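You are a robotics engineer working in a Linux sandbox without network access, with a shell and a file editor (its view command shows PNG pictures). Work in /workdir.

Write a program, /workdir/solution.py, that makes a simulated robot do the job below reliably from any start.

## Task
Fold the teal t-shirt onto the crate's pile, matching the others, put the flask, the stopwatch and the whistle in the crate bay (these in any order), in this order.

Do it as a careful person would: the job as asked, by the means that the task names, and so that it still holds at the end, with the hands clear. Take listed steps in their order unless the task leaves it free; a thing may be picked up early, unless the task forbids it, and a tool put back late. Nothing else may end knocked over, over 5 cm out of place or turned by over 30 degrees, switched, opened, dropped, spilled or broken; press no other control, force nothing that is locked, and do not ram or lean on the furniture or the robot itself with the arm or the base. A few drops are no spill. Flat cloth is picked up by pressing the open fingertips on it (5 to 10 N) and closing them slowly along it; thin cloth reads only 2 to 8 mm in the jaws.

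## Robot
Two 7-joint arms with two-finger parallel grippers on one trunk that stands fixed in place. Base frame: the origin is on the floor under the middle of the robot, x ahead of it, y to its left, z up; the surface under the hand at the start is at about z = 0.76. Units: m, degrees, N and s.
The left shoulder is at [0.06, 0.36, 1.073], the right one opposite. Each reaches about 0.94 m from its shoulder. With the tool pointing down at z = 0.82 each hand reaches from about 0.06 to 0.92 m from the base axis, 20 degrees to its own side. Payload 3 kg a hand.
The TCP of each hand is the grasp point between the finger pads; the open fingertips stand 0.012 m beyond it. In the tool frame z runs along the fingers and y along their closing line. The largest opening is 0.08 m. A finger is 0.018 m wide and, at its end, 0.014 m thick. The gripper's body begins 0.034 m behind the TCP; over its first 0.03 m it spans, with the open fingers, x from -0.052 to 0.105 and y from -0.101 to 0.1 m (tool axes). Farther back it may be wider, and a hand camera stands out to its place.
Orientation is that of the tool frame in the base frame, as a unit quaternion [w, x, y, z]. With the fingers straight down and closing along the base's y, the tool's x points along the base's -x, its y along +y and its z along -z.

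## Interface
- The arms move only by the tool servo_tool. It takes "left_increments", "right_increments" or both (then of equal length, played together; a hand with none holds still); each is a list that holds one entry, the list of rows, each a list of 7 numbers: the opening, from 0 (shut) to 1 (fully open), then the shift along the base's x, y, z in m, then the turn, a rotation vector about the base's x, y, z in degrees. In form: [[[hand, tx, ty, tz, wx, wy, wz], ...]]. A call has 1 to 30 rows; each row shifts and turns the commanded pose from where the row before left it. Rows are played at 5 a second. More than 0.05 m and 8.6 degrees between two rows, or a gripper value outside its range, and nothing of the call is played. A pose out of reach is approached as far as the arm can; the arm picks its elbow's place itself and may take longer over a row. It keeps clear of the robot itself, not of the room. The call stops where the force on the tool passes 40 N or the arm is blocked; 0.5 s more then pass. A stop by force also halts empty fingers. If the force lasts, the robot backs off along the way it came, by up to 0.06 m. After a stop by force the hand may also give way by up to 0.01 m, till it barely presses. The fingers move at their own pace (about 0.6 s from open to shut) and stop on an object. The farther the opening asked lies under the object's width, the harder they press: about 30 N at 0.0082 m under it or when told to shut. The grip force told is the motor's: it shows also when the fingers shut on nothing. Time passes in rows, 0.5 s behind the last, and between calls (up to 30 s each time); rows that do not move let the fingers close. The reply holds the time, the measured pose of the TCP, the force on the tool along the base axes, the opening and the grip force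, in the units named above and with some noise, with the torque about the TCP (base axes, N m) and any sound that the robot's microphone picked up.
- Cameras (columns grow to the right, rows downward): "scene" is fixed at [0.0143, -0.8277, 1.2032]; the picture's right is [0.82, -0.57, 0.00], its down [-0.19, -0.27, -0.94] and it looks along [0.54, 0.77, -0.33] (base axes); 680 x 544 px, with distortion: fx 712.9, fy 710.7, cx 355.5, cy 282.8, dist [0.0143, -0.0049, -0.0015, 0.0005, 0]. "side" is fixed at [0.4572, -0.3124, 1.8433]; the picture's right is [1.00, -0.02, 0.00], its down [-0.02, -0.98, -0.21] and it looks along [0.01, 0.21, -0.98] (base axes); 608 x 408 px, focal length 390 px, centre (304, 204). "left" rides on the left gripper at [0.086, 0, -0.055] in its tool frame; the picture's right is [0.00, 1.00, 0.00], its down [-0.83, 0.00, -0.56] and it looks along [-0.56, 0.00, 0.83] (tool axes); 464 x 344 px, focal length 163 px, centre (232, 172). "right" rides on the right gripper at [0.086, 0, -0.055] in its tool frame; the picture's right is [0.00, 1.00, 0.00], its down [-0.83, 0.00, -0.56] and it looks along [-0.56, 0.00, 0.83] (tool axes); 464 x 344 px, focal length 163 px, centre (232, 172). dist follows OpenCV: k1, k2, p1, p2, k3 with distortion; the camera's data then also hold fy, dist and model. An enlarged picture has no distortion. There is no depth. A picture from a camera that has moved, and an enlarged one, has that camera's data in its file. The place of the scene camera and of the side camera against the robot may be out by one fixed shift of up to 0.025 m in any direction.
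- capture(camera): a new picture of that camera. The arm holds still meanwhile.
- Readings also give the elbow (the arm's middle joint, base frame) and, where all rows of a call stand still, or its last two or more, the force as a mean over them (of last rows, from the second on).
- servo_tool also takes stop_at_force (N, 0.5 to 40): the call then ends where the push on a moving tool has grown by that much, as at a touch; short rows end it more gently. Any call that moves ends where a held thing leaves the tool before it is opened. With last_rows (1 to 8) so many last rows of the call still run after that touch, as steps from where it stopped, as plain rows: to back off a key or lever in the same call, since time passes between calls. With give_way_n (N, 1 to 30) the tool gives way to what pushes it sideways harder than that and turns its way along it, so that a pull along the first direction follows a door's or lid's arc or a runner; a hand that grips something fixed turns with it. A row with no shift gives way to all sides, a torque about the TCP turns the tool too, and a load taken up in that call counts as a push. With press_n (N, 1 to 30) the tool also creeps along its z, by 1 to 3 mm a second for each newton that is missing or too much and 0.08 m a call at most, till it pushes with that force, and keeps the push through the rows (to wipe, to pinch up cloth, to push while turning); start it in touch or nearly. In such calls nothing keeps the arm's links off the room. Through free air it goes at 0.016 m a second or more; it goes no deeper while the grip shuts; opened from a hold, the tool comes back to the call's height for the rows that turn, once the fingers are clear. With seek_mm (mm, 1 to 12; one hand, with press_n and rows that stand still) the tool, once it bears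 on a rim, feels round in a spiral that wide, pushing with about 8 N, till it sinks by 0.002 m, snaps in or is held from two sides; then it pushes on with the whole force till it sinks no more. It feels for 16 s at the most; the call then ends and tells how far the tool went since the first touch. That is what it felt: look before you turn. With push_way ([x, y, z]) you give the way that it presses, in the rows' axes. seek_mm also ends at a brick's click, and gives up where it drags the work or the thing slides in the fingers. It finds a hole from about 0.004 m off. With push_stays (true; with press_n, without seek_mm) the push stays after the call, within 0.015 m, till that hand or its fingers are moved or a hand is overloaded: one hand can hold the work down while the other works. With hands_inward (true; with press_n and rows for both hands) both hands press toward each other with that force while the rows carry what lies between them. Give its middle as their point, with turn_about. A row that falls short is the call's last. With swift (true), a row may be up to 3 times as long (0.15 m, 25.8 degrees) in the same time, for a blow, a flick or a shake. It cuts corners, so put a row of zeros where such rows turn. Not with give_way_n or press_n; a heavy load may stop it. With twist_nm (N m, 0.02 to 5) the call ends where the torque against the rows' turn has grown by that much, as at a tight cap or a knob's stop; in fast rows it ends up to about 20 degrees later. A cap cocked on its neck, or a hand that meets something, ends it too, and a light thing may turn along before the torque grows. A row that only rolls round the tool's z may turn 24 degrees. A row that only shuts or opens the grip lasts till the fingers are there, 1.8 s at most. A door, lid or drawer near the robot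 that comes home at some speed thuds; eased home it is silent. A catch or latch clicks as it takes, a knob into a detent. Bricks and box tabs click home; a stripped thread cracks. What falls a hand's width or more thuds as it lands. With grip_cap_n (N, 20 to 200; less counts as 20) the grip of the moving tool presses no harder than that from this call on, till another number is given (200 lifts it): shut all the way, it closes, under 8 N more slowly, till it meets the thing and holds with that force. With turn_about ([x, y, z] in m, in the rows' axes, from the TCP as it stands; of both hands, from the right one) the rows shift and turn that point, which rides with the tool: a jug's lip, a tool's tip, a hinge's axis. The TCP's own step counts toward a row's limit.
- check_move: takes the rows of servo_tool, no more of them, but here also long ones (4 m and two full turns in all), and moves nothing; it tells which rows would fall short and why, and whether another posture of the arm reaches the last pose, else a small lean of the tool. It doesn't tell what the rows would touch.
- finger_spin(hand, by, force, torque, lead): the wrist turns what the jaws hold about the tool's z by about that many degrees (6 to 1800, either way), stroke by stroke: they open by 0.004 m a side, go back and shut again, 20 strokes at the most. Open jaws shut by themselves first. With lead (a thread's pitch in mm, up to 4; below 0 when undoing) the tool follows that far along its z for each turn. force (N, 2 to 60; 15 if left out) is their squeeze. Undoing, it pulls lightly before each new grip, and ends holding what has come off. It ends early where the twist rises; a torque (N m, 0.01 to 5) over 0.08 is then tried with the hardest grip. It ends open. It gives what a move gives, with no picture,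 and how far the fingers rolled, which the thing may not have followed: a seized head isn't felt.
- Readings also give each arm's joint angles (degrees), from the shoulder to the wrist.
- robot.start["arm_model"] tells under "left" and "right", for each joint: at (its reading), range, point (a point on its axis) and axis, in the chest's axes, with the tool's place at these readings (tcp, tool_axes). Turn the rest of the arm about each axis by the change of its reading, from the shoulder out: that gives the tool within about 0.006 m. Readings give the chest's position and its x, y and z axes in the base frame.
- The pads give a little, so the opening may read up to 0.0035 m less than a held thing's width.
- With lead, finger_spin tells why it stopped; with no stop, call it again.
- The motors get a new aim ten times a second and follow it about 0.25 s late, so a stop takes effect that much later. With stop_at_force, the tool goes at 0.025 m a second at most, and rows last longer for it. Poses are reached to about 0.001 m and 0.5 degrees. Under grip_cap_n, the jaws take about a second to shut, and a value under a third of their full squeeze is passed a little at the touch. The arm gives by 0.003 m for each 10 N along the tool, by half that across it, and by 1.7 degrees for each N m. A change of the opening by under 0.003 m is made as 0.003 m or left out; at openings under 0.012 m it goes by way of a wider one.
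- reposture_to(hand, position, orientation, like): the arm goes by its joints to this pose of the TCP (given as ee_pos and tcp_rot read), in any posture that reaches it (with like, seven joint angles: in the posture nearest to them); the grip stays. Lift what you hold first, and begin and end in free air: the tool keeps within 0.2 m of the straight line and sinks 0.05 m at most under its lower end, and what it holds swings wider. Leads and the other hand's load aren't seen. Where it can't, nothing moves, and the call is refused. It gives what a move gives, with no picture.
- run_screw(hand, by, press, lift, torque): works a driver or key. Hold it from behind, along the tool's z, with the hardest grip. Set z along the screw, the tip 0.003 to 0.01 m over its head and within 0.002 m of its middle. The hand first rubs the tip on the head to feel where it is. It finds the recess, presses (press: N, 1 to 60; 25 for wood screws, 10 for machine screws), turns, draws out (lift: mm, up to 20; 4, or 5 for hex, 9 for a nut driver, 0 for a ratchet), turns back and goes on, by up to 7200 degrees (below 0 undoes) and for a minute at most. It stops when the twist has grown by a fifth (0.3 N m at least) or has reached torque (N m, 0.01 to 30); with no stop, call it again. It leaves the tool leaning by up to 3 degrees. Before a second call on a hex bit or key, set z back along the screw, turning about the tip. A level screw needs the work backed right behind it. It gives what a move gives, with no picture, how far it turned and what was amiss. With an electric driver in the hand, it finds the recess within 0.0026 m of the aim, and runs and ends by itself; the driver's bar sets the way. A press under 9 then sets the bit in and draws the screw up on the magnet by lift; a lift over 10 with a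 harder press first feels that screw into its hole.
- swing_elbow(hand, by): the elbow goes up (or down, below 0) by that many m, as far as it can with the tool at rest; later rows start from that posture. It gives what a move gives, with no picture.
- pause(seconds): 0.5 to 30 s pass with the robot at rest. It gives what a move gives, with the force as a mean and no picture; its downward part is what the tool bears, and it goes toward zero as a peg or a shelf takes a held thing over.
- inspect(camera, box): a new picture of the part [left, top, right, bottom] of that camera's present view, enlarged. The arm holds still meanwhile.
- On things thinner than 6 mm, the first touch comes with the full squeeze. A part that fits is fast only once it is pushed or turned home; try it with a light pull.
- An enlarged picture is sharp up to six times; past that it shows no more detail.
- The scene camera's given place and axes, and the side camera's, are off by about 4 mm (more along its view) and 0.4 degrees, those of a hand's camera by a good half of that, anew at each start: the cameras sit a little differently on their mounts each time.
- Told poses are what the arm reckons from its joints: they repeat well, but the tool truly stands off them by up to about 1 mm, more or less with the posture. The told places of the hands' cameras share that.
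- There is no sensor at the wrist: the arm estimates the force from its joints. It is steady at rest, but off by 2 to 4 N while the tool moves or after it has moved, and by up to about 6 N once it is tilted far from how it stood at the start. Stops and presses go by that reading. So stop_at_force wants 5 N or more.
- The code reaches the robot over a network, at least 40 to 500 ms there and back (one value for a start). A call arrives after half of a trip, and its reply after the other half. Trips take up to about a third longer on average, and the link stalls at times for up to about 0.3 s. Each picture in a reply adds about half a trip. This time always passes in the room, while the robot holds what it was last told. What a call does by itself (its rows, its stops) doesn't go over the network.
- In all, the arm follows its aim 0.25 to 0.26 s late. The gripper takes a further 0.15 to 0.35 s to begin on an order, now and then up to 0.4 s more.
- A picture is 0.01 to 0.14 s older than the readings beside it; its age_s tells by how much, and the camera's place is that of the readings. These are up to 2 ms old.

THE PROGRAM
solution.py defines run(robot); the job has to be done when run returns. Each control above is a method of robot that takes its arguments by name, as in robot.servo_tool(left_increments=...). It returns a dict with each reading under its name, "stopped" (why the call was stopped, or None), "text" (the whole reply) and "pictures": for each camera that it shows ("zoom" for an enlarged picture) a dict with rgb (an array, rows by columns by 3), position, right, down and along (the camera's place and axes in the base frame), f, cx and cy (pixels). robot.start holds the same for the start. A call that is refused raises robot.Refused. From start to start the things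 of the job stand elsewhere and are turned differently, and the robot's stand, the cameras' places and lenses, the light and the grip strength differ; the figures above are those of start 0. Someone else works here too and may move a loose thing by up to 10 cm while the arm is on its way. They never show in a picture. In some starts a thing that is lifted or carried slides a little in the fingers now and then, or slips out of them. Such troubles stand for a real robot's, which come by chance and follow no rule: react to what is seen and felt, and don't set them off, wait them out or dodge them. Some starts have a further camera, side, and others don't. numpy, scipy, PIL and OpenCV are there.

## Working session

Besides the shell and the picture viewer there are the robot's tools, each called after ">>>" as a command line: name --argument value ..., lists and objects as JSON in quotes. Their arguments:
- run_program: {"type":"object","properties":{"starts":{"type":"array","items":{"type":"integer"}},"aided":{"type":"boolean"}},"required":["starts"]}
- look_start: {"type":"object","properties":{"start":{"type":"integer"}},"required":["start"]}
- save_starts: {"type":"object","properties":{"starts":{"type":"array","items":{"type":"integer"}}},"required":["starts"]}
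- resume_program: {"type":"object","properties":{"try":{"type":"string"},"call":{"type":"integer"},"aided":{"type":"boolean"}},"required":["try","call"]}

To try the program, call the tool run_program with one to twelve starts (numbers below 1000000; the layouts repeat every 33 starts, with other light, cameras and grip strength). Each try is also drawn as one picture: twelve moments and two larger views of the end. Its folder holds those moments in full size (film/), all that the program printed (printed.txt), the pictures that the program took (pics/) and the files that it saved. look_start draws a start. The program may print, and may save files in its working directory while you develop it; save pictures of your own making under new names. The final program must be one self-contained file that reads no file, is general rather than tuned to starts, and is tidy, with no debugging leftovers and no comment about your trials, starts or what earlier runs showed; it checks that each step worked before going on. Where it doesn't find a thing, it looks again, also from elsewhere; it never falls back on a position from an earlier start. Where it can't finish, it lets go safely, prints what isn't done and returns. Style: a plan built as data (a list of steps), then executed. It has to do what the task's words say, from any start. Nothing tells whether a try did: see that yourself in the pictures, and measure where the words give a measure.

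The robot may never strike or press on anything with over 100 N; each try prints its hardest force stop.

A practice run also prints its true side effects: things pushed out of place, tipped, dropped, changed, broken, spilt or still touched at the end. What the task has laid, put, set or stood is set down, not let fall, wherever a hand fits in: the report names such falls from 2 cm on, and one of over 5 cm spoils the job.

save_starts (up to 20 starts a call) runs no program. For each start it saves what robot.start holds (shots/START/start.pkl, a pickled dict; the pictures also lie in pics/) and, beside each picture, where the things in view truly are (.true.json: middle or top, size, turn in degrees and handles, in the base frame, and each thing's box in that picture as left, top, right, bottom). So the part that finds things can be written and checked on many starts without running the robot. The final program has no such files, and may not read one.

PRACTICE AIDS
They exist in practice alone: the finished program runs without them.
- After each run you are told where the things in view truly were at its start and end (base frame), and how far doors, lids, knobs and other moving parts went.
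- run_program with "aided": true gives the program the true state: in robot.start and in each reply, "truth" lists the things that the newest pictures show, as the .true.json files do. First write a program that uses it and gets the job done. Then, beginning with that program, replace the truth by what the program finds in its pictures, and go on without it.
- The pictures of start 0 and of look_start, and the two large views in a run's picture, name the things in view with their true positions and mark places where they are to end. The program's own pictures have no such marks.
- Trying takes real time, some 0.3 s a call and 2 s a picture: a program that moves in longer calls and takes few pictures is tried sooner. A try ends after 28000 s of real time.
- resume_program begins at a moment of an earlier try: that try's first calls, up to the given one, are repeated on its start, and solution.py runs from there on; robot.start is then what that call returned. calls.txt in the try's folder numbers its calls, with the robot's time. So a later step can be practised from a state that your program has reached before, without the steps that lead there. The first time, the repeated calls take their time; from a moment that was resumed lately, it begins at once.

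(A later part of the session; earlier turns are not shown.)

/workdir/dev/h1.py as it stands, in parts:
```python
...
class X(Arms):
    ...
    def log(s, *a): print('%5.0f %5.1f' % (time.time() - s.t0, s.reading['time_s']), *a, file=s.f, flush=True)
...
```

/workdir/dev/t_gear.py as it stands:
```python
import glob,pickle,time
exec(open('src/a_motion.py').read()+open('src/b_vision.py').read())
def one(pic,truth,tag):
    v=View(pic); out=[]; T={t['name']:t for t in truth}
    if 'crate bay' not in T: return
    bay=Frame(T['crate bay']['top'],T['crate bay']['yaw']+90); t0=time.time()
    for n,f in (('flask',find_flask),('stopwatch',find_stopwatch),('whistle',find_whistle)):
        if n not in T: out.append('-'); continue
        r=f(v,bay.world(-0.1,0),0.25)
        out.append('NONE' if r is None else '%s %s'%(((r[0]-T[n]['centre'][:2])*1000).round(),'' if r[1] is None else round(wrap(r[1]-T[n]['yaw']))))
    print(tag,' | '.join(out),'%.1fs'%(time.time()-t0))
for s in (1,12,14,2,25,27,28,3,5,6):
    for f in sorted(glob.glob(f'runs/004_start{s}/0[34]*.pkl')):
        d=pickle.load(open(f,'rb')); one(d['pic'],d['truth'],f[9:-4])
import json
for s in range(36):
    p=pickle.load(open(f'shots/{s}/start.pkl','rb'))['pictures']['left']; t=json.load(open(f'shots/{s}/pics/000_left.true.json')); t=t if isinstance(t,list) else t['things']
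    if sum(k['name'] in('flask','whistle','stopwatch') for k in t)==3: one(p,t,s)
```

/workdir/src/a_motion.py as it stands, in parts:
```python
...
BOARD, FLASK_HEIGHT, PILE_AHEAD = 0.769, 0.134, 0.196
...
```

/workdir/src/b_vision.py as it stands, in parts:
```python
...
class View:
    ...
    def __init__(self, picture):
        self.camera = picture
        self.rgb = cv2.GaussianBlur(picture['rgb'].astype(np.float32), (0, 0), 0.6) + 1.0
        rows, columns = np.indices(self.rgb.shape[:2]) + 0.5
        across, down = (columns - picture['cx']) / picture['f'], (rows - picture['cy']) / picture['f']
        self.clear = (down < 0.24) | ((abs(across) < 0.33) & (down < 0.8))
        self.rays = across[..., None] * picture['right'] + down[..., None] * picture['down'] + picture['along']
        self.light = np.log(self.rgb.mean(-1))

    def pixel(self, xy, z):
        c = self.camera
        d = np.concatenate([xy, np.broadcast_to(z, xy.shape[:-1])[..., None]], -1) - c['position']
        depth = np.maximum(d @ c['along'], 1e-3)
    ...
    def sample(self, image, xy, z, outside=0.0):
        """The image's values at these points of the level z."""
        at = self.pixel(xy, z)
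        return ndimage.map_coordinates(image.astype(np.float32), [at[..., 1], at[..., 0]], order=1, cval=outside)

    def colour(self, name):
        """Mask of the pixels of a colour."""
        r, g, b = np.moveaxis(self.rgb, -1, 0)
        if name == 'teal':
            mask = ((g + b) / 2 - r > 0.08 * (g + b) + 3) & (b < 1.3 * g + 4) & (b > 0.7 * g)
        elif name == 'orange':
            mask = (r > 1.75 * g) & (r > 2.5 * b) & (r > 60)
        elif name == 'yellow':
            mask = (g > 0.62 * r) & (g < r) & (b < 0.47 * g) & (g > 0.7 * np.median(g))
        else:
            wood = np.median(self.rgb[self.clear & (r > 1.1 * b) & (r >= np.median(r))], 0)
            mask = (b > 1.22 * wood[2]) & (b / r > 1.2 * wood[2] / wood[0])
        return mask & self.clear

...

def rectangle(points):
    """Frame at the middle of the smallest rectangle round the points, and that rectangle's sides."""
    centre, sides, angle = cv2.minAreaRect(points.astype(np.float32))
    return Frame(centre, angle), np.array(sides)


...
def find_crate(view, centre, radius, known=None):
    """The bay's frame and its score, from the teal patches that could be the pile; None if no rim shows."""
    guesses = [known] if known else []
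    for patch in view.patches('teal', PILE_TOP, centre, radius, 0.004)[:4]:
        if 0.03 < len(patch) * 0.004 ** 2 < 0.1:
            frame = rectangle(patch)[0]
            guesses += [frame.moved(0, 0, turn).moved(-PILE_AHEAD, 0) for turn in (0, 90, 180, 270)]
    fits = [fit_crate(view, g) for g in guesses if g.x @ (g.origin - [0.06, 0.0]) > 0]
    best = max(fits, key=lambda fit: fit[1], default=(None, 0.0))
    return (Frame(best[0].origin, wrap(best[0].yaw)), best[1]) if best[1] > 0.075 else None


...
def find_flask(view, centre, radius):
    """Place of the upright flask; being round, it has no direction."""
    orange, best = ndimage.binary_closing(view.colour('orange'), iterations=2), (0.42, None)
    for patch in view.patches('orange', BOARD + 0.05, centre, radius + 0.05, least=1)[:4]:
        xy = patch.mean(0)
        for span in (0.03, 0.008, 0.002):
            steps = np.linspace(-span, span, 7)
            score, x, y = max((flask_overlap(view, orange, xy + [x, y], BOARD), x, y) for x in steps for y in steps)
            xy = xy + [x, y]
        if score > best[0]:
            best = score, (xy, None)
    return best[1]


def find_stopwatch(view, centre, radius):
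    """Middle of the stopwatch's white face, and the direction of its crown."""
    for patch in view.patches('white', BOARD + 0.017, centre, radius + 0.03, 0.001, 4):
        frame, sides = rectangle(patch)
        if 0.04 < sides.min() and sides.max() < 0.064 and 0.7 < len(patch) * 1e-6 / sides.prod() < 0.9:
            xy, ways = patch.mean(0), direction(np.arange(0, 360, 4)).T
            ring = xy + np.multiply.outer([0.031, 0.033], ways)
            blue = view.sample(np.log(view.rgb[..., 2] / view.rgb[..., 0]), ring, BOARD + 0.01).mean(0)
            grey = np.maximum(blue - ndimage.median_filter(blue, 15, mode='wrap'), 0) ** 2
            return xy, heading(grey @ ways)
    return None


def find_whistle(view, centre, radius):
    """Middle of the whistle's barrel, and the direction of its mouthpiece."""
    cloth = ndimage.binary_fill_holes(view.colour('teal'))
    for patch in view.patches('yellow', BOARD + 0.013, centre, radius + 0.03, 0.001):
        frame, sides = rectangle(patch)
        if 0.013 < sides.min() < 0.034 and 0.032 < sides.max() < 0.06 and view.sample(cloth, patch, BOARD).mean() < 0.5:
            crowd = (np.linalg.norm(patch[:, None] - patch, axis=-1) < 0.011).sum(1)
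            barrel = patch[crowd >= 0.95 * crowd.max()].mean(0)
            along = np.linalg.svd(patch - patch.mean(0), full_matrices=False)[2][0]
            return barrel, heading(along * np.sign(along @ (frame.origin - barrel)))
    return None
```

```bash
cd /workdir && python3 - <<'EOF'
s=open('src/b_vision.py').read()
a=s.index("    def colour(self, name):"); b=s.index("def rectangle(points)")
s=s[:a]+'''    def teal(self):
        r, g, b = self.channels
        return ((g + b) / 2 - r > 0.08 * (g + b) + 3) & (b < 1.3 * g + 4) & (b > 0.7 * g) & self.clear

    def orange(self):
        r, g, b = self.channels
        return (r / g > 1.5 * self.wood[0] / self.wood[1]) & (r > 2.2 * b) & (r > 0.3 * self.wood[0]) & self.clear

    def yellow(self, most_blue):
        r, g, b = self.channels / self.wood[:, None, None]
        return (g > 0.7 * r) & (g < 1.1 * r) & (b < most_blue * g) & (g > 0.5) & self.clear

    def white(self, least_blue):
        r, _, b = self.channels / self.wood[:, None, None]
        return (b > least_blue) & (b > 1.15 * r) & self.clear

    def patches(self, mask, z, centre, radius, cell=0.002, least=2):
        """The patches of a mask on the level z near a place, largest first, each as an array of points."""
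        steps = np.arange(-radius, radius, cell)
        grid = centre + np.stack(np.meshgrid(steps, steps, indexing='ij'), -1)
        level = ndimage.binary_fill_holes(self.sample(mask, grid, z) > 0.5)
        labels, count = ndimage.label(ndimage.binary_opening(level, iterations=least))
        return sorted((grid[labels == k + 1] for k in range(count)), key=len, reverse=True)


'''+s[b:]
s=s.replace('''        self.rays = across[..., None] * picture['right'] + down[..., None] * picture['down'] + picture['along']
        self.light = np.log(self.rgb.mean(-1))
''','''        self.light = np.log(self.rgb.mean(-1))
        self.channels = r, g, b = np.moveaxis(self.rgb, -1, 0)
        woody = self.clear & (r > 1.1 * b) & (g > 0.75 * r) & (g < 1.05 * r) & (r >= np.median(r))
        self.wood = np.median(self.rgb[woody if woody.any() else self.clear], 0)
''')
s=s.replace("view.patches('teal',","view.patches(view.teal(),").replace("view.colour('orange')","view.orange()").replace("view.patches('orange',","view.patches(orange,").replace("view.colour('teal')","view.teal()")
s=s.replace("    for patch in view.patches('white', BOARD + 0.017, centre, radius + 0.03, 0.001, 4):","    masks = (view.white(blue) for blue in (1.22, 0.95, 1.4))\n    for patch in (p for mask in masks for p in view.patches(mask, BOARD + 0.017, centre, radius + 0.03, 0.001, 4)):")
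s=s.replace("    for patch in view.patches('yellow', BOARD + 0.013, centre, radius + 0.03, 0.001):","    masks = (view.yellow(blue) for blue in (0.62, 0.56, 0.68, 0.5))\n    for patch in (p for mask in masks for p in view.patches(mask, BOARD + 0.013, centre, radius + 0.03, 0.001)):")
open('src/b_vision.py','w').write(s)
EOF
python3 dev/t_gear.py | awk '{printf "%-75s%s", $0, (NR%2?"":"\n")}'
```

```text
start1/03_left [0. 0.]  | [-5. -4.] 104 | [  2. -13.] -18 0.1s             start1/04_zleft [-0. -1.]  | [-5. -4.] 104 | [  2. -16.] 163 0.1s          
start12/03_left [-7.  7.]  | [-9.  1.] 91 | [-2. -9.] 160 0.1s             start12/04_zleft [-6.  4.]  | [-9.  1.] 104 | [ -2. -11.] 162 0.1s         
start14/03_left [2. 6.]  | [-4.  1.] 90 | [  4. -10.] 164 0.1s             start14/04_zleft [0. 5.]  | [-4.  1.] 100 | [  3. -10.] 162 0.1s           
start2/03_left [-6.  5.]  | [-5. -1.] 104 | [ 8. -5.] 165 0.1s             start2/04_zleft [-4.  3.]  | [-5. -1.] 104 | [ 8. -5.] 164 0.1s            
start25/03_right [1. 2.]  | [-3.  2.] 104 | [ -3. -11.] 159 0.1s           start25/04_zright [0. 1.]  | [-4.  2.] 102 | [ -4. -11.] 164 0.1s          
start27/03_left [-1.  2.]  | [-4. -4.] 91 | [  3. -14.] 161 0.1s           start27/04_zleft [-0.  1.]  | [-4. -4.] 97 | [  2. -14.] 160 0.1s          
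start28/03_right [-3.  4.]  | [-4.  1.] 109 | [  4. -10.] 161 0.2s         start28/04_zright [-2.  3.]  | [-4.  1.] 105 | [  4. -11.] 161 0.1s        
start3/03_left [-2. -0.]  | [-6. -4.] 102 | [  1. -14.] 162 0.1s           start3/04_zleft [-3. -2.]  | [-6. -4.] 102 | [  0. -17.] 163 0.1s          
start5/03_right [5. 3.]  | [1. 4.] 100 | [-1. -9.] 167 0.1s                start5/04_zright [3. 1.]  | [-1.  3.] 101 | [ -3. -10.] 164 0.1s           
start6/03_left [-2. -1.]  | [3. 3.] 105 | [-5. 12.] -7 0.1s                start6/04_zleft [-1.  1.]  | [3. 3.] 101 | [-5. 15.] 166 0.1s              
0 [5. 5.]  | [-1.  3.] 93 | [ 6. -7.] 159 0.1s                             1 [ 4. -5.]  | [-4. -5.] 94 | [  5. -19.] 169 0.1s                         
2 [3. 3.]  | NONE | NONE 0.2s                                              3 [ 3. -4.]  | [-5. -4.] 91 | [  3. -15.] 170 0.1s                         
4 [3. 1.]  | [-6.  0.] 107 | [ 2. -9.] 168 0.1s                            5 [-3. -4.]  | NONE | NONE 0.2s                                            
6 [ 3. -0.]  | [3. 2.] 91 | [-5. 14.] 161 0.1s                             7 NONE | NONE | NONE 0.2s                                                  
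8 [-4.  2.]  | [-5.  0.] 124 | [  2. -10.] 163 0.1s                        9 NONE | NONE | NONE 0.2s                                                  
10 [6. 3.]  | [-1.  1.] 111 | [  7. -10.] 165 0.1s                         11 NONE | NONE | NONE 0.2s                                                 
12 [9. 2.]  | [-3.  1.] -163 | [-131.  300.] -23 0.2s                      13 [ 2. -1.]  | [-7. -0.] 94 | [  1. -10.] 160 0.1s                        
14 NONE | NONE | NONE 0.2s                                                 15 [0. 0.]  | [3. 3.] 105 | NONE 0.1s                                      
16 [ 1. -4.]  | [-7. -5.] 112 | [  1. -21.] 166 0.1s                       17 [6. 3.]  | [-1.  1.] 106 | [ 6. -9.] 169 0.1s                           
18 NONE | NONE | NONE 0.2s                                                 19 [5. 0.]  | [-3. -0.] 90 | [ 2. -7.] 164 0.1s                            
20 [1. 2.]  | NONE | NONE 0.2s                                             21 [5. 2.]  | [-4. -1.] 102 | [  3. -13.] 169 0.1s                         
22 [7. 5.]  | [-3.  3.] 91 | [ 3. -8.] 161 0.1s                            23 [8. 2.]  | [-1.  2.] 109 | [  7. -10.] 166 0.1s                         
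24 [ 1. -2.]  | [-8. -3.] 91 | [-2. -6.] 169 0.1s                          25 [ 3. -4.]  | [-6.  0.] 92 | [ -7. -11.] 170 0.1s                        
26 [ 4. -1.]  | [-4.  1.] 94 | [  3. -11.] 165 0.1s                        27 NONE | NONE | NONE 0.2s                                                 
28 NONE | NONE | NONE 0.2s                                                 29 NONE | NONE | NONE 0.2s                                                 
30 [-1. -4.]  | [-5. -3.] 103 | [  3. -16.] 164 0.1s                       31 [-1. -4.]  | [-3. -1.] 103 | [  3. -12.] 163 0.1s                       
32 [3. 4.]  | [-3.  2.] 106 | [  3. -10.] 163 0.1s                         33 [-2.  8.]  | [-7.  4.] 101 | [-1. -6.] 167 0.1s                         
34 [9. 2.]  | [-1.  1.] 95 | [  5. -10.] 164 0.1s                          35 [0. 1.]  | NONE | NONE 0.2s                                             
```

```bash
cd /workdir; ls src dev; cat src/a_motion.py
```

```text
dev:
base0.py
chain.py
dry.py
e1.py
e2.py
e3.py
e5.py
e5a.py
h1.py
mont.py
p1.py
p2.py
r1.py
sheet.py
t_crate.py
t_gear.py
vis.py
which.py

src:
a_motion.py
b_vision.py
import numpy as np
import cv2
from scipy import ndimage, optimize
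from scipy.spatial.transform import Rotation

HANDS = ('left', 'right')
SHOULDER = {'left': np.array([0.06, 0.36, 1.073]), 'right': np.array([0.06, -0.36, 1.073])}
YAW_RANGE = {'left': (-200.0, 110.0), 'right': (-110.0, 200.0)}
ARM_SPAN = 0.712
TABLE, BAY_FLOOR, BAY_RIM, LOW_RIM, PILE_TOP = 0.76, 0.768, 0.815, 0.79, 0.809
BOARD, FLASK_HEIGHT, PILE_AHEAD = 0.769, 0.134, 0.196
DOWN = np.diag([-1.0, 1.0, -1.0])
ROW_SHIFT, ROW_TURN = 0.048, 8.0
BODY = np.array([[x, y, -0.036] for x in (-0.036, 0.036) for y in (-0.1, -0.05, 0.0, 0.05, 0.1)]
                + [[0.105, y, -0.034] for y in (-0.025, 0.025)] + [[-0.052, 0.0, -0.04]])


class Trouble(Exception):
    """A step cannot be finished."""


def tool(p):
    """Tool axes of a pose [x, y, z, yaw, lean x, lean y, opening]; the fingers point towards the lean."""
    lean = Rotation.from_rotvec([p[5], -p[4], 0.0], degrees=True)
    return (lean * Rotation.from_euler('z', p[3], degrees=True)).as_matrix() @ DOWN


def pose(xy, z, yaw, lean=(0.0, 0.0), grip=0.0):
    return np.array([xy[0], xy[1], z, yaw, lean[0], lean[1], grip], float)


def unit(v):
    v = np.asarray(v, float)
    return v / max(np.linalg.norm(v), 1e-9)


def heading(v):
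    return np.degrees(np.arctan2(v[1], v[0]))


def direction(angle):
    return np.array([np.cos(np.radians(angle)), np.sin(np.radians(angle))])


def wrap(angle, period=360.0):
    return (angle + period / 2) % period - period / 2


def other(hand):
    return HANDS[1 - HANDS.index(hand)]


def slack(hand, p):
    """By how many metres the wrist stays inside the arm's span at pose p."""
    along = tool(p)[:, 2]
    out = p[:3] - 0.2069 * along - SHOULDER[hand]
    wrist = out - 0.088 * unit(out - (out @ along) * along)
    return ARM_SPAN - np.linalg.norm(wrist)


def body(p):
    """Points on the outside of the gripper's body and camera."""
    return p[:3] + BODY @ tool(p).T


def bearing(hand, xy):
    return heading(np.asarray(xy[:2]) - SHOULDER[hand][:2])


def wrist_allows(hand, xy, yaw):
    low, high = YAW_RANGE[hand]
    return low <= yaw - bearing(hand, xy) <= high


def reach(hand, xy, z, yaw, grip=0.0, level=False, floor=TABLE, lean=(0.0, 0.0), most=66):
    """The pose at this place that leans least from the given lean; level keeps the closing line level."""
    out, along = direction(bearing(hand, xy)), direction(yaw)
    along = along * (1 if along @ out >= 0 else -1)
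    best, most_room = pose(xy, z, yaw, lean, grip), -np.inf
    for angle in range(0, most + 1, 2):
        for way in [along] if level else [out, unit(out + along), along]:
            p = pose(xy, z, yaw, np.add(lean, angle * way), grip)
            room = slack(hand, p)
            if room > most_room and (angle == 0 or body(p)[:, 2].min() > floor + 0.007):
                best, most_room = p, room
                if room >= 0:
                    return p
    return best


class Arms:
    """Moves both arms through waypoints of the form [x, y, z, yaw, lean x, lean y, opening]."""

    def __init__(self, robot):
        self.robot = robot
        self.reading = robot.start
        self.aim = {h: pose(self.place(h), self.place(h)[2], 0.0, grip=1.0) for h in HANDS}

    def place(self, hand):
        return np.array(self.reading[hand + '_ee_pos'], float)

    def axes(self, hand):
        w, x, y, z = self.reading[hand + '_tcp_rot']
        return Rotation.from_quat([x, y, z, w]).as_matrix()

    def width(self, hand):
        return self.reading[hand + '_width']

    def at(self, hand, **change):
        """The hand's present aim, with some of its entries changed."""
        p = self.aim[hand].copy()
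        for name, value in change.items():
            p[('x', 'y', 'z', 'yaw', 'lean_x', 'lean_y', 'grip').index(name)] = value
        return p

    def send(self, rows, **options):
        lists = {h + '_increments': [[[float(v) for v in row] for row in r]] for h, r in rows.items()}
        self.reading = self.robot.servo_tool(**lists, **options)
        return self.reading['stopped']

    def follow(self, legs, **options):
        """Each leg is a dict of goal poses by hand, with 'step' (m a row) and 'rows' (at least) if wanted."""
        hands = [h for h in HANDS if any(h in leg for leg in legs)]
        scale = 3.0 if options.get('swift') else 1.0
        track = {h: [self.aim[h]] for h in hands}
        for leg in legs:
            moves = {h: np.asarray(leg.get(h, track[h][-1]), float) - track[h][-1] for h in hands}
            step = min(leg.get('step', 1.0), ROW_SHIFT * scale)
            count = max(max(np.linalg.norm(m[:3]) / step, np.hypot(abs(m[3]) + 0.3 * np.hypot(m[4], m[5]), np.hypot(m[4], m[5])) / ROW_TURN / scale) for m in moves.values())
            count = max(int(np.ceil(count - 1e-6)), leg.get('rows', 1))
            for h in hands:
                first = track[h][-1]
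                track[h] += [first + moves[h] * (i + 1) / count for i in range(count)]
        total = len(track[hands[0]]) - 1
        for begin in range(1, total + 1, 27):
            part = {h: track[h][begin:begin + 27] for h in hands}
            rows = {h: self.rows_through(h, part[h], scale) for h in hands}
            longest = max(len(r) for r in rows.values())
            rows = {h: [[r[0][0], 0, 0, 0, 0, 0, 0]] * (longest - len(r)) + r for h, r in rows.items()}
            stopped = self.send(rows, **options)
            for h in hands:
                self.aim[h] = part[h][-1].copy()
                if stopped or np.linalg.norm(self.place(h) - self.aim[h][:3]) > 0.02:
                    self.settle_aim(h, part[h])
                    stopped = stopped or 'short of the goal'
            if stopped:
                return stopped
        return None

    def settle_aim(self, hand, poses):
        """After a move that ended early, take the aim from where the hand really is."""
        now, axes = self.place(hand), self.axes(hand)
        near = min(poses, key=lambda p: np.linalg.norm(p[:3] - now) + 0.1 * np.linalg.norm(tool(p) - axes))
        lean = np.degrees(np.arccos(np.clip(-axes[2, 2], -1, 1))) * unit(axes[:2, 2])
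        upright = DOWN @ tool(pose(now, 0.0, 0.0, lean)).T @ axes
        yaw = heading(upright[:2, 1]) - 90.0
        self.aim[hand] = pose(now, now[2], near[3] + wrap(yaw - near[3]), lean, near[6])

    def rows_through(self, hand, poses, scale):
        place, axes, rows = self.place(hand), self.axes(hand), []
        for p in poses:
            goal = tool(p)
            shift, turn = p[:3] - place, Rotation.from_matrix(goal @ axes.T).as_rotvec(degrees=True)
            over = max(np.linalg.norm(shift) / 0.0497, np.linalg.norm(turn) / 8.55) / scale
            parts = max(int(np.ceil(over)), 1)
            rows += [[np.clip(p[6], 0, 1), *(shift / parts), *(turn / parts)]] * parts
            place, axes = p[:3], goal
        return rows

    def pinch(self, hands, push=7):
        """Presses the open fingertips on the cloth and closes them slowly along it."""
        steps = [1, 1, 1, 1, 1, 0.8, 0.6, 0.4, 0.2, 0, 0]
        self.send({h: [[self.aim[h][6] * s, 0, 0, 0, 0, 0, 0] for s in steps] for h in hands}, press_n=push)
        for h in hands:
            self.aim[h][:3], self.aim[h][6] = self.place(h), 0.0
```

```bash
cd /workdir; cat src/b_vision.py
```

```text
class Frame:
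    """A frame on the table: x leads away from the robot's side, y to the left."""

    def __init__(self, origin, yaw):
        self.origin, self.yaw = np.array(origin[:2], float), float(yaw)
        self.x, self.y = direction(yaw), direction(yaw + 90)

    def world(self, x, y):
        return self.origin + np.multiply.outer(x, self.x) + np.multiply.outer(y, self.y)

    def local(self, xy):
        d = np.asarray(xy, float)[..., :2] - self.origin
        return np.stack([d @ self.x, d @ self.y], -1)

    def moved(self, x, y, turn=0.0):
        return Frame(self.world(x, y), self.yaw + turn)


class View:
    """A picture of a hand camera, taken with the fingers open."""

    def __init__(self, picture):
        self.camera = picture
        self.rgb = cv2.GaussianBlur(picture['rgb'].astype(np.float32), (0, 0), 0.6) + 1.0
        rows, columns = np.indices(self.rgb.shape[:2]) + 0.5
        across, down = (columns - picture['cx']) / picture['f'], (rows - picture['cy']) / picture['f']
        self.clear = (down < 0.24) | ((abs(across) < 0.33) & (down < 0.8))
        self.light = np.log(self.rgb.mean(-1))
        self.channels = r, g, b = np.moveaxis(self.rgb, -1, 0)
        woody = self.clear & (r > 1.1 * b) & (g > 0.75 * r) & (g < 1.05 * r) & (r >= np.median(r))
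        self.wood = np.median(self.rgb[woody if woody.any() else self.clear], 0)

    def pixel(self, xy, z):
        c = self.camera
        d = np.concatenate([xy, np.broadcast_to(z, xy.shape[:-1])[..., None]], -1) - c['position']
        depth = np.maximum(d @ c['along'], 1e-3)
        return np.stack([c['cx'] + c['f'] * (d @ c['right']) / depth, c['cy'] + c['f'] * (d @ c['down']) / depth], -1) - 0.5

    def sample(self, image, xy, z, outside=0.0):
        """The image's values at these points of the level z."""
        at = self.pixel(xy, z)
        return ndimage.map_coordinates(image.astype(np.float32), [at[..., 1], at[..., 0]], order=1, cval=outside)

    def teal(self):
        r, g, b = self.channels
        return ((g + b) / 2 - r > 0.08 * (g + b) + 3) & (b < 1.3 * g + 4) & (b > 0.7 * g) & self.clear

    def orange(self):
        r, g, b = self.channels
        return (r / g > 1.5 * self.wood[0] / self.wood[1]) & (r > 2.2 * b) & (r > 0.3 * self.wood[0]) & self.clear

    def yellow(self, most_blue):
        r, g, b = self.channels / self.wood[:, None, None]
        return (g > 0.7 * r) & (g < 1.1 * r) & (b < most_blue * g) & (g > 0.5) & self.clear

    def white(self, least_blue):
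        r, _, b = self.channels / self.wood[:, None, None]
        return (b > least_blue) & (b > 1.15 * r) & self.clear

    def patches(self, mask, z, centre, radius, cell=0.002, least=2):
        """The patches of a mask on the level z near a place, largest first, each as an array of points."""
        steps = np.arange(-radius, radius, cell)
        grid = centre + np.stack(np.meshgrid(steps, steps, indexing='ij'), -1)
        level = ndimage.binary_fill_holes(self.sample(mask, grid, z) > 0.5)
        labels, count = ndimage.label(ndimage.binary_opening(level, iterations=least))
        return sorted((grid[labels == k + 1] for k in range(count)), key=len, reverse=True)


def rectangle(points):
    """Frame at the middle of the smallest rectangle round the points, and that rectangle's sides."""
    centre, sides, angle = cv2.minAreaRect(points.astype(np.float32))
    return Frame(centre, angle), np.array(sides)


def rim_score(view, frame, shifts):
    """How well the crate's light rim shows if its bay lies at the frame, moved by each of the shifts."""
    near, far, side = -0.053, 0.341, 0.137
    lines = [((near, -side), (near, side), BAY_RIM), ((-near, -side), (-near, side), BAY_RIM), ((far, -side), (far, side), LOW_RIM)]
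    for y in (-side, side):
        lines += [((near, y), (-near, y), BAY_RIM), ((0.08, y), (far, y), LOW_RIM)]
    total = []
    for a, b, z in lines:
        a, b = frame.world(*a), frame.world(*b)
        points = np.linspace(a, b, int(np.linalg.norm(b - a) / 0.012)) + shifts[:, None]
        aside = 0.0055 * direction(heading(b - a) + 90)
        on, left, right = (view.sample(view.light, points + k * aside, z, np.nan) for k in (0, 1, -1))
        total.append(np.nan_to_num(np.clip(on - (left + right) / 2, -0.2, 0.2)))
    return np.concatenate(total, 1).mean(1)


def fit_crate(view, guess):
    """The bay's frame near a guess, and its score."""
    for span, step, turns in ((0.036, 0.004, range(-9, 10, 3)), (0.005, 0.001, np.arange(-2, 2.1, 0.5))):
        steps = np.arange(-span, span + 1e-6, step)
        shifts = np.stack(np.meshgrid(steps, steps), -1).reshape(-1, 2)
        frames = [guess.moved(0.15, 0, turn).moved(-0.15, 0) for turn in turns]
        scores = np.array([rim_score(view, frame, shifts) for frame in frames])
        i, k = np.unravel_index(scores.argmax(), scores.shape)
        guess = Frame(frames[i].origin + shifts[k], frames[i].yaw)
    return guess, scores.max()


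def find_crate(view, centre, radius, known=None):
    """The bay's frame and its score, from the teal patches that could be the pile; None if no rim shows."""
    guesses = [known] if known else []
    for patch in view.patches(view.teal(), PILE_TOP, centre, radius, 0.004)[:4]:
        if 0.03 < len(patch) * 0.004 ** 2 < 0.1:
            frame = rectangle(patch)[0]
            guesses += [frame.moved(0, 0, turn).moved(-PILE_AHEAD, 0) for turn in (0, 90, 180, 270)]
    fits = [fit_crate(view, g) for g in guesses if g.x @ (g.origin - [0.06, 0.0]) > 0]
    best = max(fits, key=lambda fit: fit[1], default=(None, 0.0))
    return (Frame(best[0].origin, wrap(best[0].yaw)), best[1]) if best[1] > 0.075 else None


def find_table_edge(view, bay):
    """A frame on the table's near edge, in front of the bay."""
    along, out, best = np.linspace(-0.4, 0.3, 70), np.arange(-0.34, -0.07, 0.002), (0.0, None)
    for turn in np.arange(-8, 8.1, 0.5):
        frame = bay.moved(0, 0, turn)
        grid = frame.world(*np.meshgrid(out, along, indexing='ij'))
        colours = np.stack([view.sample(np.log(view.rgb[..., k]), grid, TABLE, np.nan) for k in range(3)], -1)
        step = np.percentile(np.nan_to_num(np.linalg.norm(colours[4:] - colours[:-4], axis=-1)), [35, 50, 65], axis=1).mean(0)
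        strong = np.flatnonzero(step > 0.6 * step.max())
        inner = strong[strong > strong.max() - 5]
        if step[inner].max() > best[0]:
            best = step[inner].max(), frame.moved(np.average(out[2:-2][inner], weights=step[inner]), 0)
    return best[1] if best[0] > 0.1 else None


def flask_overlap(view, orange, xy, foot):
    """Share of the orange pixels round an upright flask at xy that its body would explain, and the reverse."""
    ring = direction(np.arange(0, 360, 15)).T
    shapes = [np.concatenate([view.pixel(xy + radius * ring, foot + z) for z in levels])
              for radius, levels in ((0.025, (0.0, 0.108)), (0.021, (0.116, FLASK_HEIGHT)))]
    corner = np.maximum(shapes[0].min(0) - 15, 0).astype(int)
    seen = orange[corner[1]:int(max(shapes[0][:, 1].max(), 0)) + 15, corner[0]:int(max(shapes[0][:, 0].max(), 0)) + 15]
    if not seen.any():
        return 0.0
    drawn = np.zeros(seen.shape, np.uint8)
    for shape, value in zip(shapes, (255, 0)):
        cv2.fillConvexPoly(drawn, cv2.convexHull(np.int32((shape - corner) * 16)), value, cv2.LINE_AA, 4)
    both = (drawn / 255.0)[seen].sum()
    return both / (drawn.sum() / 255.0 + seen.sum() - both)


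def find_flask(view, centre, radius):
    """Place of the upright flask; being round, it has no direction."""
    orange, best = ndimage.binary_closing(view.orange(), iterations=2), (0.42, None)
    for patch in view.patches(orange, BOARD + 0.05, centre, radius + 0.05, least=1)[:4]:
        xy = patch.mean(0)
        for span in (0.03, 0.008, 0.002):
            steps = np.linspace(-span, span, 7)
            score, x, y = max((flask_overlap(view, orange, xy + [x, y], BOARD), x, y) for x in steps for y in steps)
            xy = xy + [x, y]
        if score > best[0]:
            best = score, (xy, None)
    return best[1]


def find_stopwatch(view, centre, radius):
    """Middle of the stopwatch's white face, and the direction of its crown."""
    masks = (view.white(blue) for blue in (1.22, 0.95, 1.4))
    for patch in (p for mask in masks for p in view.patches(mask, BOARD + 0.017, centre, radius + 0.03, 0.001, 4)):
        frame, sides = rectangle(patch)
        if 0.04 < sides.min() and sides.max() < 0.064 and 0.7 < len(patch) * 1e-6 / sides.prod() < 0.9:
            xy, ways = patch.mean(0), direction(np.arange(0, 360, 4)).T
            ring = xy + np.multiply.outer([0.031, 0.033], ways)
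            blue = view.sample(np.log(view.rgb[..., 2] / view.rgb[..., 0]), ring, BOARD + 0.01).mean(0)
            grey = np.maximum(blue - ndimage.median_filter(blue, 15, mode='wrap'), 0) ** 2
            return xy, heading(grey @ ways)
    return None


def find_whistle(view, centre, radius):
    """Middle of the whistle's barrel, and the direction of its mouthpiece."""
    cloth = ndimage.binary_fill_holes(view.teal())
    masks = (view.yellow(blue) for blue in (0.62, 0.56, 0.68, 0.5))
    for patch in (p for mask in masks for p in view.patches(mask, BOARD + 0.013, centre, radius + 0.03, 0.001)):
        frame, sides = rectangle(patch)
        if 0.013 < sides.min() < 0.034 and 0.032 < sides.max() < 0.06 and view.sample(cloth, patch, BOARD).mean() < 0.5:
            crowd = (np.linalg.norm(patch[:, None] - patch, axis=-1) < 0.011).sum(1)
            barrel = patch[crowd >= 0.95 * crowd.max()].mean(0)
            along = np.linalg.svd(patch - patch.mean(0), full_matrices=False)[2][0]
            return barrel, heading(along * np.sign(along @ (frame.origin - barrel)))
    return None
```

```bash
cd /workdir; cat dev/h1.py; cat dev/e5a.py
```

```text
# ---- experiment harness (development only)
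import os, time, pickle
def start_no(): return int(os.getcwd().split('start')[-1].split('_')[0])
class X(Arms):
    def __init__(s, robot):
        super().__init__(robot); s.t0 = time.time(); s.n = 0; s.T = {}; s.f = open('log.txt', 'w'); s.take(robot.start)
        s.take(robot.capture(camera='right'))
        bay = s.T['crate bay']; s.o = np.array(bay['top'][:2]); s.yaw = bay['yaw'] + 90
        s.ex, s.ey = direction(s.yaw), direction(s.yaw + 90)
    def W(s, x, y): return s.o + x * s.ex + y * s.ey
    def B(s, p): d = np.asarray(p)[..., :2] - s.o; return np.stack([d @ s.ex, d @ s.ey], -1)
    def take(s, rep):
        for t in rep.get('truth') or []:
            if t['name'] == 'folded teal t-shirt' and t['centre'][2] < 0.79: continue
            s.T[t['name']] = t
    def log(s, *a): print('%5.0f %5.1f' % (time.time() - s.t0, s.reading['time_s']), *a, file=s.f, flush=True)
    def send(s, rows, **o):
        st = super().send(rows, **o); s.take(s.reading)
        s.log('   ', len(next(iter(rows.values()))), st or '', *['%s %s w%.4f f%s' % (h[0], np.round(s.place(h), 3), s.width(h), s.reading[h + '_force']) for h in rows])
        return st
    def shirt(s):
        t = s.T['teal t-shirt']; return np.array(t['own_corners'])[:, :2], np.array(t['neck'])[:2]
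    def tell(s, tag):
        t = s.T['teal t-shirt']; r = lambda p: np.round(s.B(np.array(p)), 3).tolist()
        s.log('##', tag, 'own', r(t['own_corners']), 'neck', r(t['neck']), 'top', t['top_z'], 'open', t['lies_open'], 'corners', r(t['corners']), {k: v for k, v in t.items() if k not in ('own_corners', 'neck', 'top_z', 'lies_open', 'corners', 'box', 'name', 'centre')})
    def snap(s, cam, tag, c=None, z=0.765, half=0.36):
        rep = s.robot.capture(camera=cam); s.take(rep); pic = rep['pictures'][cam]; s.n += 1; s.tell(tag); s.pic = pic
        pickle.dump({'pic': pic, 'truth': rep.get('truth'), 'T': dict(s.T)}, open('%02d_%s.pkl' % (s.n, tag), 'wb'))
        im = pic['rgb'][:, :, ::-1].copy() if c is None else ortho(pic, c, half, half / 240, z, s.yaw)
        cv2.putText(im, '%d %s' % (start_no(), tag), (4, 16), 0, 0.55, (0, 0, 255), 2)
        cv2.imwrite('v%02d_%s.png' % (s.n, tag), im)
    def park(s, h):
        return pose([0.40, 0.42 if h == 'left' else -0.50], 1.15, 0, grip=s.aim[h][6])
    def overview(s, tag, c, h='right', z=1.2, half=0.36, zz=0.765):
        az = heading(c - SHOULDER[h][:2]) * 0.5
        for t in (16, 12, 8, 4, 0, -5, -10, -15, -20):
            p = pose(c + (0.067 - (16 - t) * 0.009) * direction(az), z, az, -t * direction(az), 1.0)
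            if slack(h, p) > 0.01: break
        legs = [{k: s.at(k, z=max(s.aim[k][2], 0.92)) for k in HANDS}]
        legs.append({h: p, other(h): s.park(other(h))})
        s.go(legs[:1]) if min(s.aim[k][2] for k in HANDS) < 0.84 else None
        s.go(legs[1:]); s.snap(h, tag, c, zz, half)
    def go(s, legs, **o):
        st = s.follow(legs, **o)
        if st: s.log('STOPPED', st, {h: [round(slack(h, l[h]), 3) for l in legs if h in l] for h in HANDS}, [l[:200] for l in s.reading['text'].split('\n') if not l.startswith(('left_', 'right_', 'chest', 'time_s', 'truth', 'left joints', 'right joints'))][:2])
        return st
    def grab(s, spots, op=0.5, z=0.78, over=0.85, push=8):
        """spots: hand -> (xy, yaw, inward, lean)"""
        todo = {h: (*v, *[np.zeros(2)] * (4 - len(v))) for h, v in spots.items()}
        for k in range(3):
            low = {h: reach(h, v[0] + k * 0.008 * v[2], z, v[1], op + 0.1 * k, True, lean=v[3], floor=z - 0.015) for h, v in todo.items()}
            up = {h: np.array([*p[:2], over if k == 0 else z + 0.02, *p[3:]]) for h, p in low.items()}
            s.go([{**up, 'rows': 4}, {**low, 'step': 0.035}]); t = s.reading['time_s']; s.pinch(list(todo), push + k)
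            s.log('PINCH try', k, 'dur %.1f' % (s.reading['time_s'] - t), *['%s w%.4f z%.4f lean%s slack%.3f' % (h, s.width(h), s.place(h)[2], s.aim[h][4:6].round(), slack(h, low[h])) for h in todo])
            todo = {h: v for h, v in todo.items() if not 0.0012 < s.width(h) < 0.025}
            if not todo: return
        raise Trouble('no pinch')
    def let_go(s, hands, op=0.4, up=0.07, sweep=None):
        legs = [{**{h: s.at(h, grip=op) for h in hands}, 'rows': 2}, {**{h: s.at(h, grip=op) for h in hands}, 'rows': 2}]
        d = np.zeros(7) if sweep is None else np.array([*sweep, 0, 0, 0, 0, 0])
        if sweep is not None: legs.append({**{h: s.at(h, grip=op) + d for h in hands}, 'step': 0.02})
        s.go(legs + [{h: s.at(h, grip=op, z=s.aim[h][2] + up) + d for h in hands}])
    def arc(s, goals, apex, z1=0.79, step=0.035):
        legs = []
        for f, k in ((0.15, 0.5), (0.5, 1.0), (0.85, 0.55), (1.0, 0.0)):
            leg = {'step': step}
            for h, g in goals.items():
                a = s.aim[h]
                leg[h] = reach(h, a[:2] + f * (g - a[:2]), a[2] + f * (z1 - a[2]) + k * apex, a[3], lean=a[4:6])
            legs.append(leg)
        return s.go(legs)
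def ortho(pic, c, half, res, z, yaw):
    n = int(round(2 * half / res)); a = (np.arange(n) - n / 2) * res
    A, Bb = np.meshgrid(-a, -a, indexing='ij'); cs, sn = np.cos(np.radians(yaw)), np.sin(np.radians(yaw))
    d = np.stack([c[0] + cs * A - sn * Bb, c[1] + sn * A + cs * Bb, np.full_like(A, z)], -1) - pic['position']
    w = np.maximum(d @ pic['along'], 1e-3)
    im = cv2.remap(np.ascontiguousarray(pic['rgb'][:, :, ::-1]), (pic['cx'] - .5 + pic['f'] * (d @ pic['right']) / w).astype('f4'), (pic['cy'] - .5 + pic['f'] * (d @ pic['down']) / w).astype('f4'), cv2.INTER_CUBIC)
    for g in np.arange(-.3, .31, .1):
        for k in np.arange(-.3, .31, .1): cv2.drawMarker(im, (int(n / 2 + g / res), int(n / 2 + k / res)), (0, 0, 255), cv2.MARKER_CROSS, 4)
    return im
def teal_points(pic, c, half=0.36, z=0.765):
    rgb = cv2.GaussianBlur(pic['rgb'].astype('f4'), (0, 0), 0.7); r, g, b = rgb[..., 0], rgb[..., 1], rgb[..., 2]
    m = (((g + b) / 2 - r > 0.16 * (g + b) / 2 + 3) & (b < 1.3 * g + 4) & (b > 0.7 * g)).astype('f4')
    a = np.arange(-half, half, 0.002); A, Bb = np.meshgrid(a, a, indexing='ij')
    d = np.stack([c[0] + A, c[1] + Bb, np.full_like(A, z)], -1) - pic['position']; w = np.maximum(d @ pic['along'], 1e-3)
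    M = cv2.remap(m, (pic['cx'] - .5 + pic['f'] * (d @ pic['right']) / w).astype('f4'), (pic['cy'] - .5 + pic['f'] * (d @ pic['down']) / w).astype('f4'), cv2.INTER_LINEAR) > 0.5
    L, n = ndimage.label(ndimage.binary_opening(M, iterations=2)); k = 1 + np.argmax(np.bincount(L[(np.hypot(A, Bb) < 0.15) & (L > 0)], minlength=2)[1:])
    M = ndimage.binary_fill_holes(L == k)
    return np.stack([c[0] + A[M], c[1] + Bb[M]], -1)
def pair(x, half, lean=0):
    def two(bx, z, hf=half, **k):
        bx = max(bx, 0.325 - x.o[0])
        return {'left': reach('left', x.W(bx, x.cy + hf), z, -90, lean=-lean * x.ey), 'right': reach('right', x.W(bx, x.cy - hf), z, 90, lean=lean * x.ey), **k}
    return two
def radial_yaw(h, p, near):
    return near + np.clip(wrap(bearing(h, p) - near, 180), -60, 60)
def c1(x):
    oc, neck = x.shirt(); a = oc[2] + [0.01, -0.01]
    x.go([{'right': pose(a, 0.92, 90, grip=0.6), 'left': pose(x.W(-0.1, -0.3), 1.02, -90, grip=0.6)}])
    x.grab({'right': (a, 90)}, 0.6, 0.783)
    x.go([{'right': x.at('right', y=a[1] - 0.08, z=0.86)}])
    x.take(x.robot.capture(camera='left')); oc, neck = x.shirt(); d = oc[3] + [-0.015, 0.005]
    yaw = next((y for y in (-90, -80, -70, -60, -50, -200) if slack('left', reach('left', d, 0.775, y, level=True)) >= 0), -200)
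    if yaw == -200: yaw = bearing('left', d) - 180
    x.grab({'left': (d, yaw)}, 0.6, 0.783)
    two = pair(x, 0.225)
    x.go([two(-0.1, 1.05, 0.17), two(-0.17, 1.13), two(-0.17, 1.04), two(-0.13, 0.94), two(0.0, 0.85), two(0.14, 0.82)])
    x.let_go(HANDS, 0.7); x.overview('c1', x.W(0.0, x.cy))
def hem_hang(x):
    oc, neck = x.shirt()
    l, r = (oc[0], oc[1]) if x.B(oc[0])[1] > x.B(oc[1])[1] else (oc[1], oc[0])
    u = unit(l - r); v = np.array([u[1], -u[0]])
    x.go([{'right': pose(r, 0.98, 90, grip=0.5), 'left': pose(l, 0.98, -90, grip=0.5)}])
    x.grab({'left': (l - 0.016 * u + 0.008 * v, -90, v), 'right': (r + 0.016 * u + 0.008 * v, 90, v)})
    two = pair(x, np.linalg.norm(l - r) / 2 - 0.016)
    x.go([two(-0.05, 1.0), two(-0.13, 1.27)])
    return two
def see(x, tag, c=None):
    c = x.W(0.05, x.cy) if c is None else c
    x.overview(tag, c); x.Q = x.B(teal_points(x.pic, c)); return x.Q
def edge_at(Q, bx, sgn, band=0.012): return sgn * np.percentile(sgn * Q[abs(Q[:, 0] - bx) < band, 1], 99.5)
def away(x, h):
    if np.linalg.norm(x.aim[h][:2] - x.park(h)[:2]) > 0.05:
        x.go([{h: x.at(h, z=max(1.0, x.aim[h][2]))}, {h: x.park(h)}])
def one_fold(x, a, b, yaw, k=0.4, z1=0.787, op=0.5, h='right', z=0.78, step=0.035):
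    away(x, other(h)); d = unit(b - a)
    if yaw == 0 and min(slack(h, reach(h, p, 0.775, 0, level=True)) for p in (a, b)) < 0: yaw = 180
    x.grab({h: (a, yaw, d)}, op, z); x.arc({h: b}, k * np.linalg.norm(b - a), z1, step); x.let_go([h])
def mirror_fold(x, bx, sgn, mid, half=0.106):
    e = edge_at(x.Q, bx, sgn) - sgn * 0.008
    x.log('fold at', round(bx, 3), 'edge', round(e - mid, 3))
    if abs(e - mid) > half + 0.01: one_fold(x, x.W(bx, e), x.W(bx, 2 * (mid + sgn * half) - e - sgn * 0.004), 0)
```

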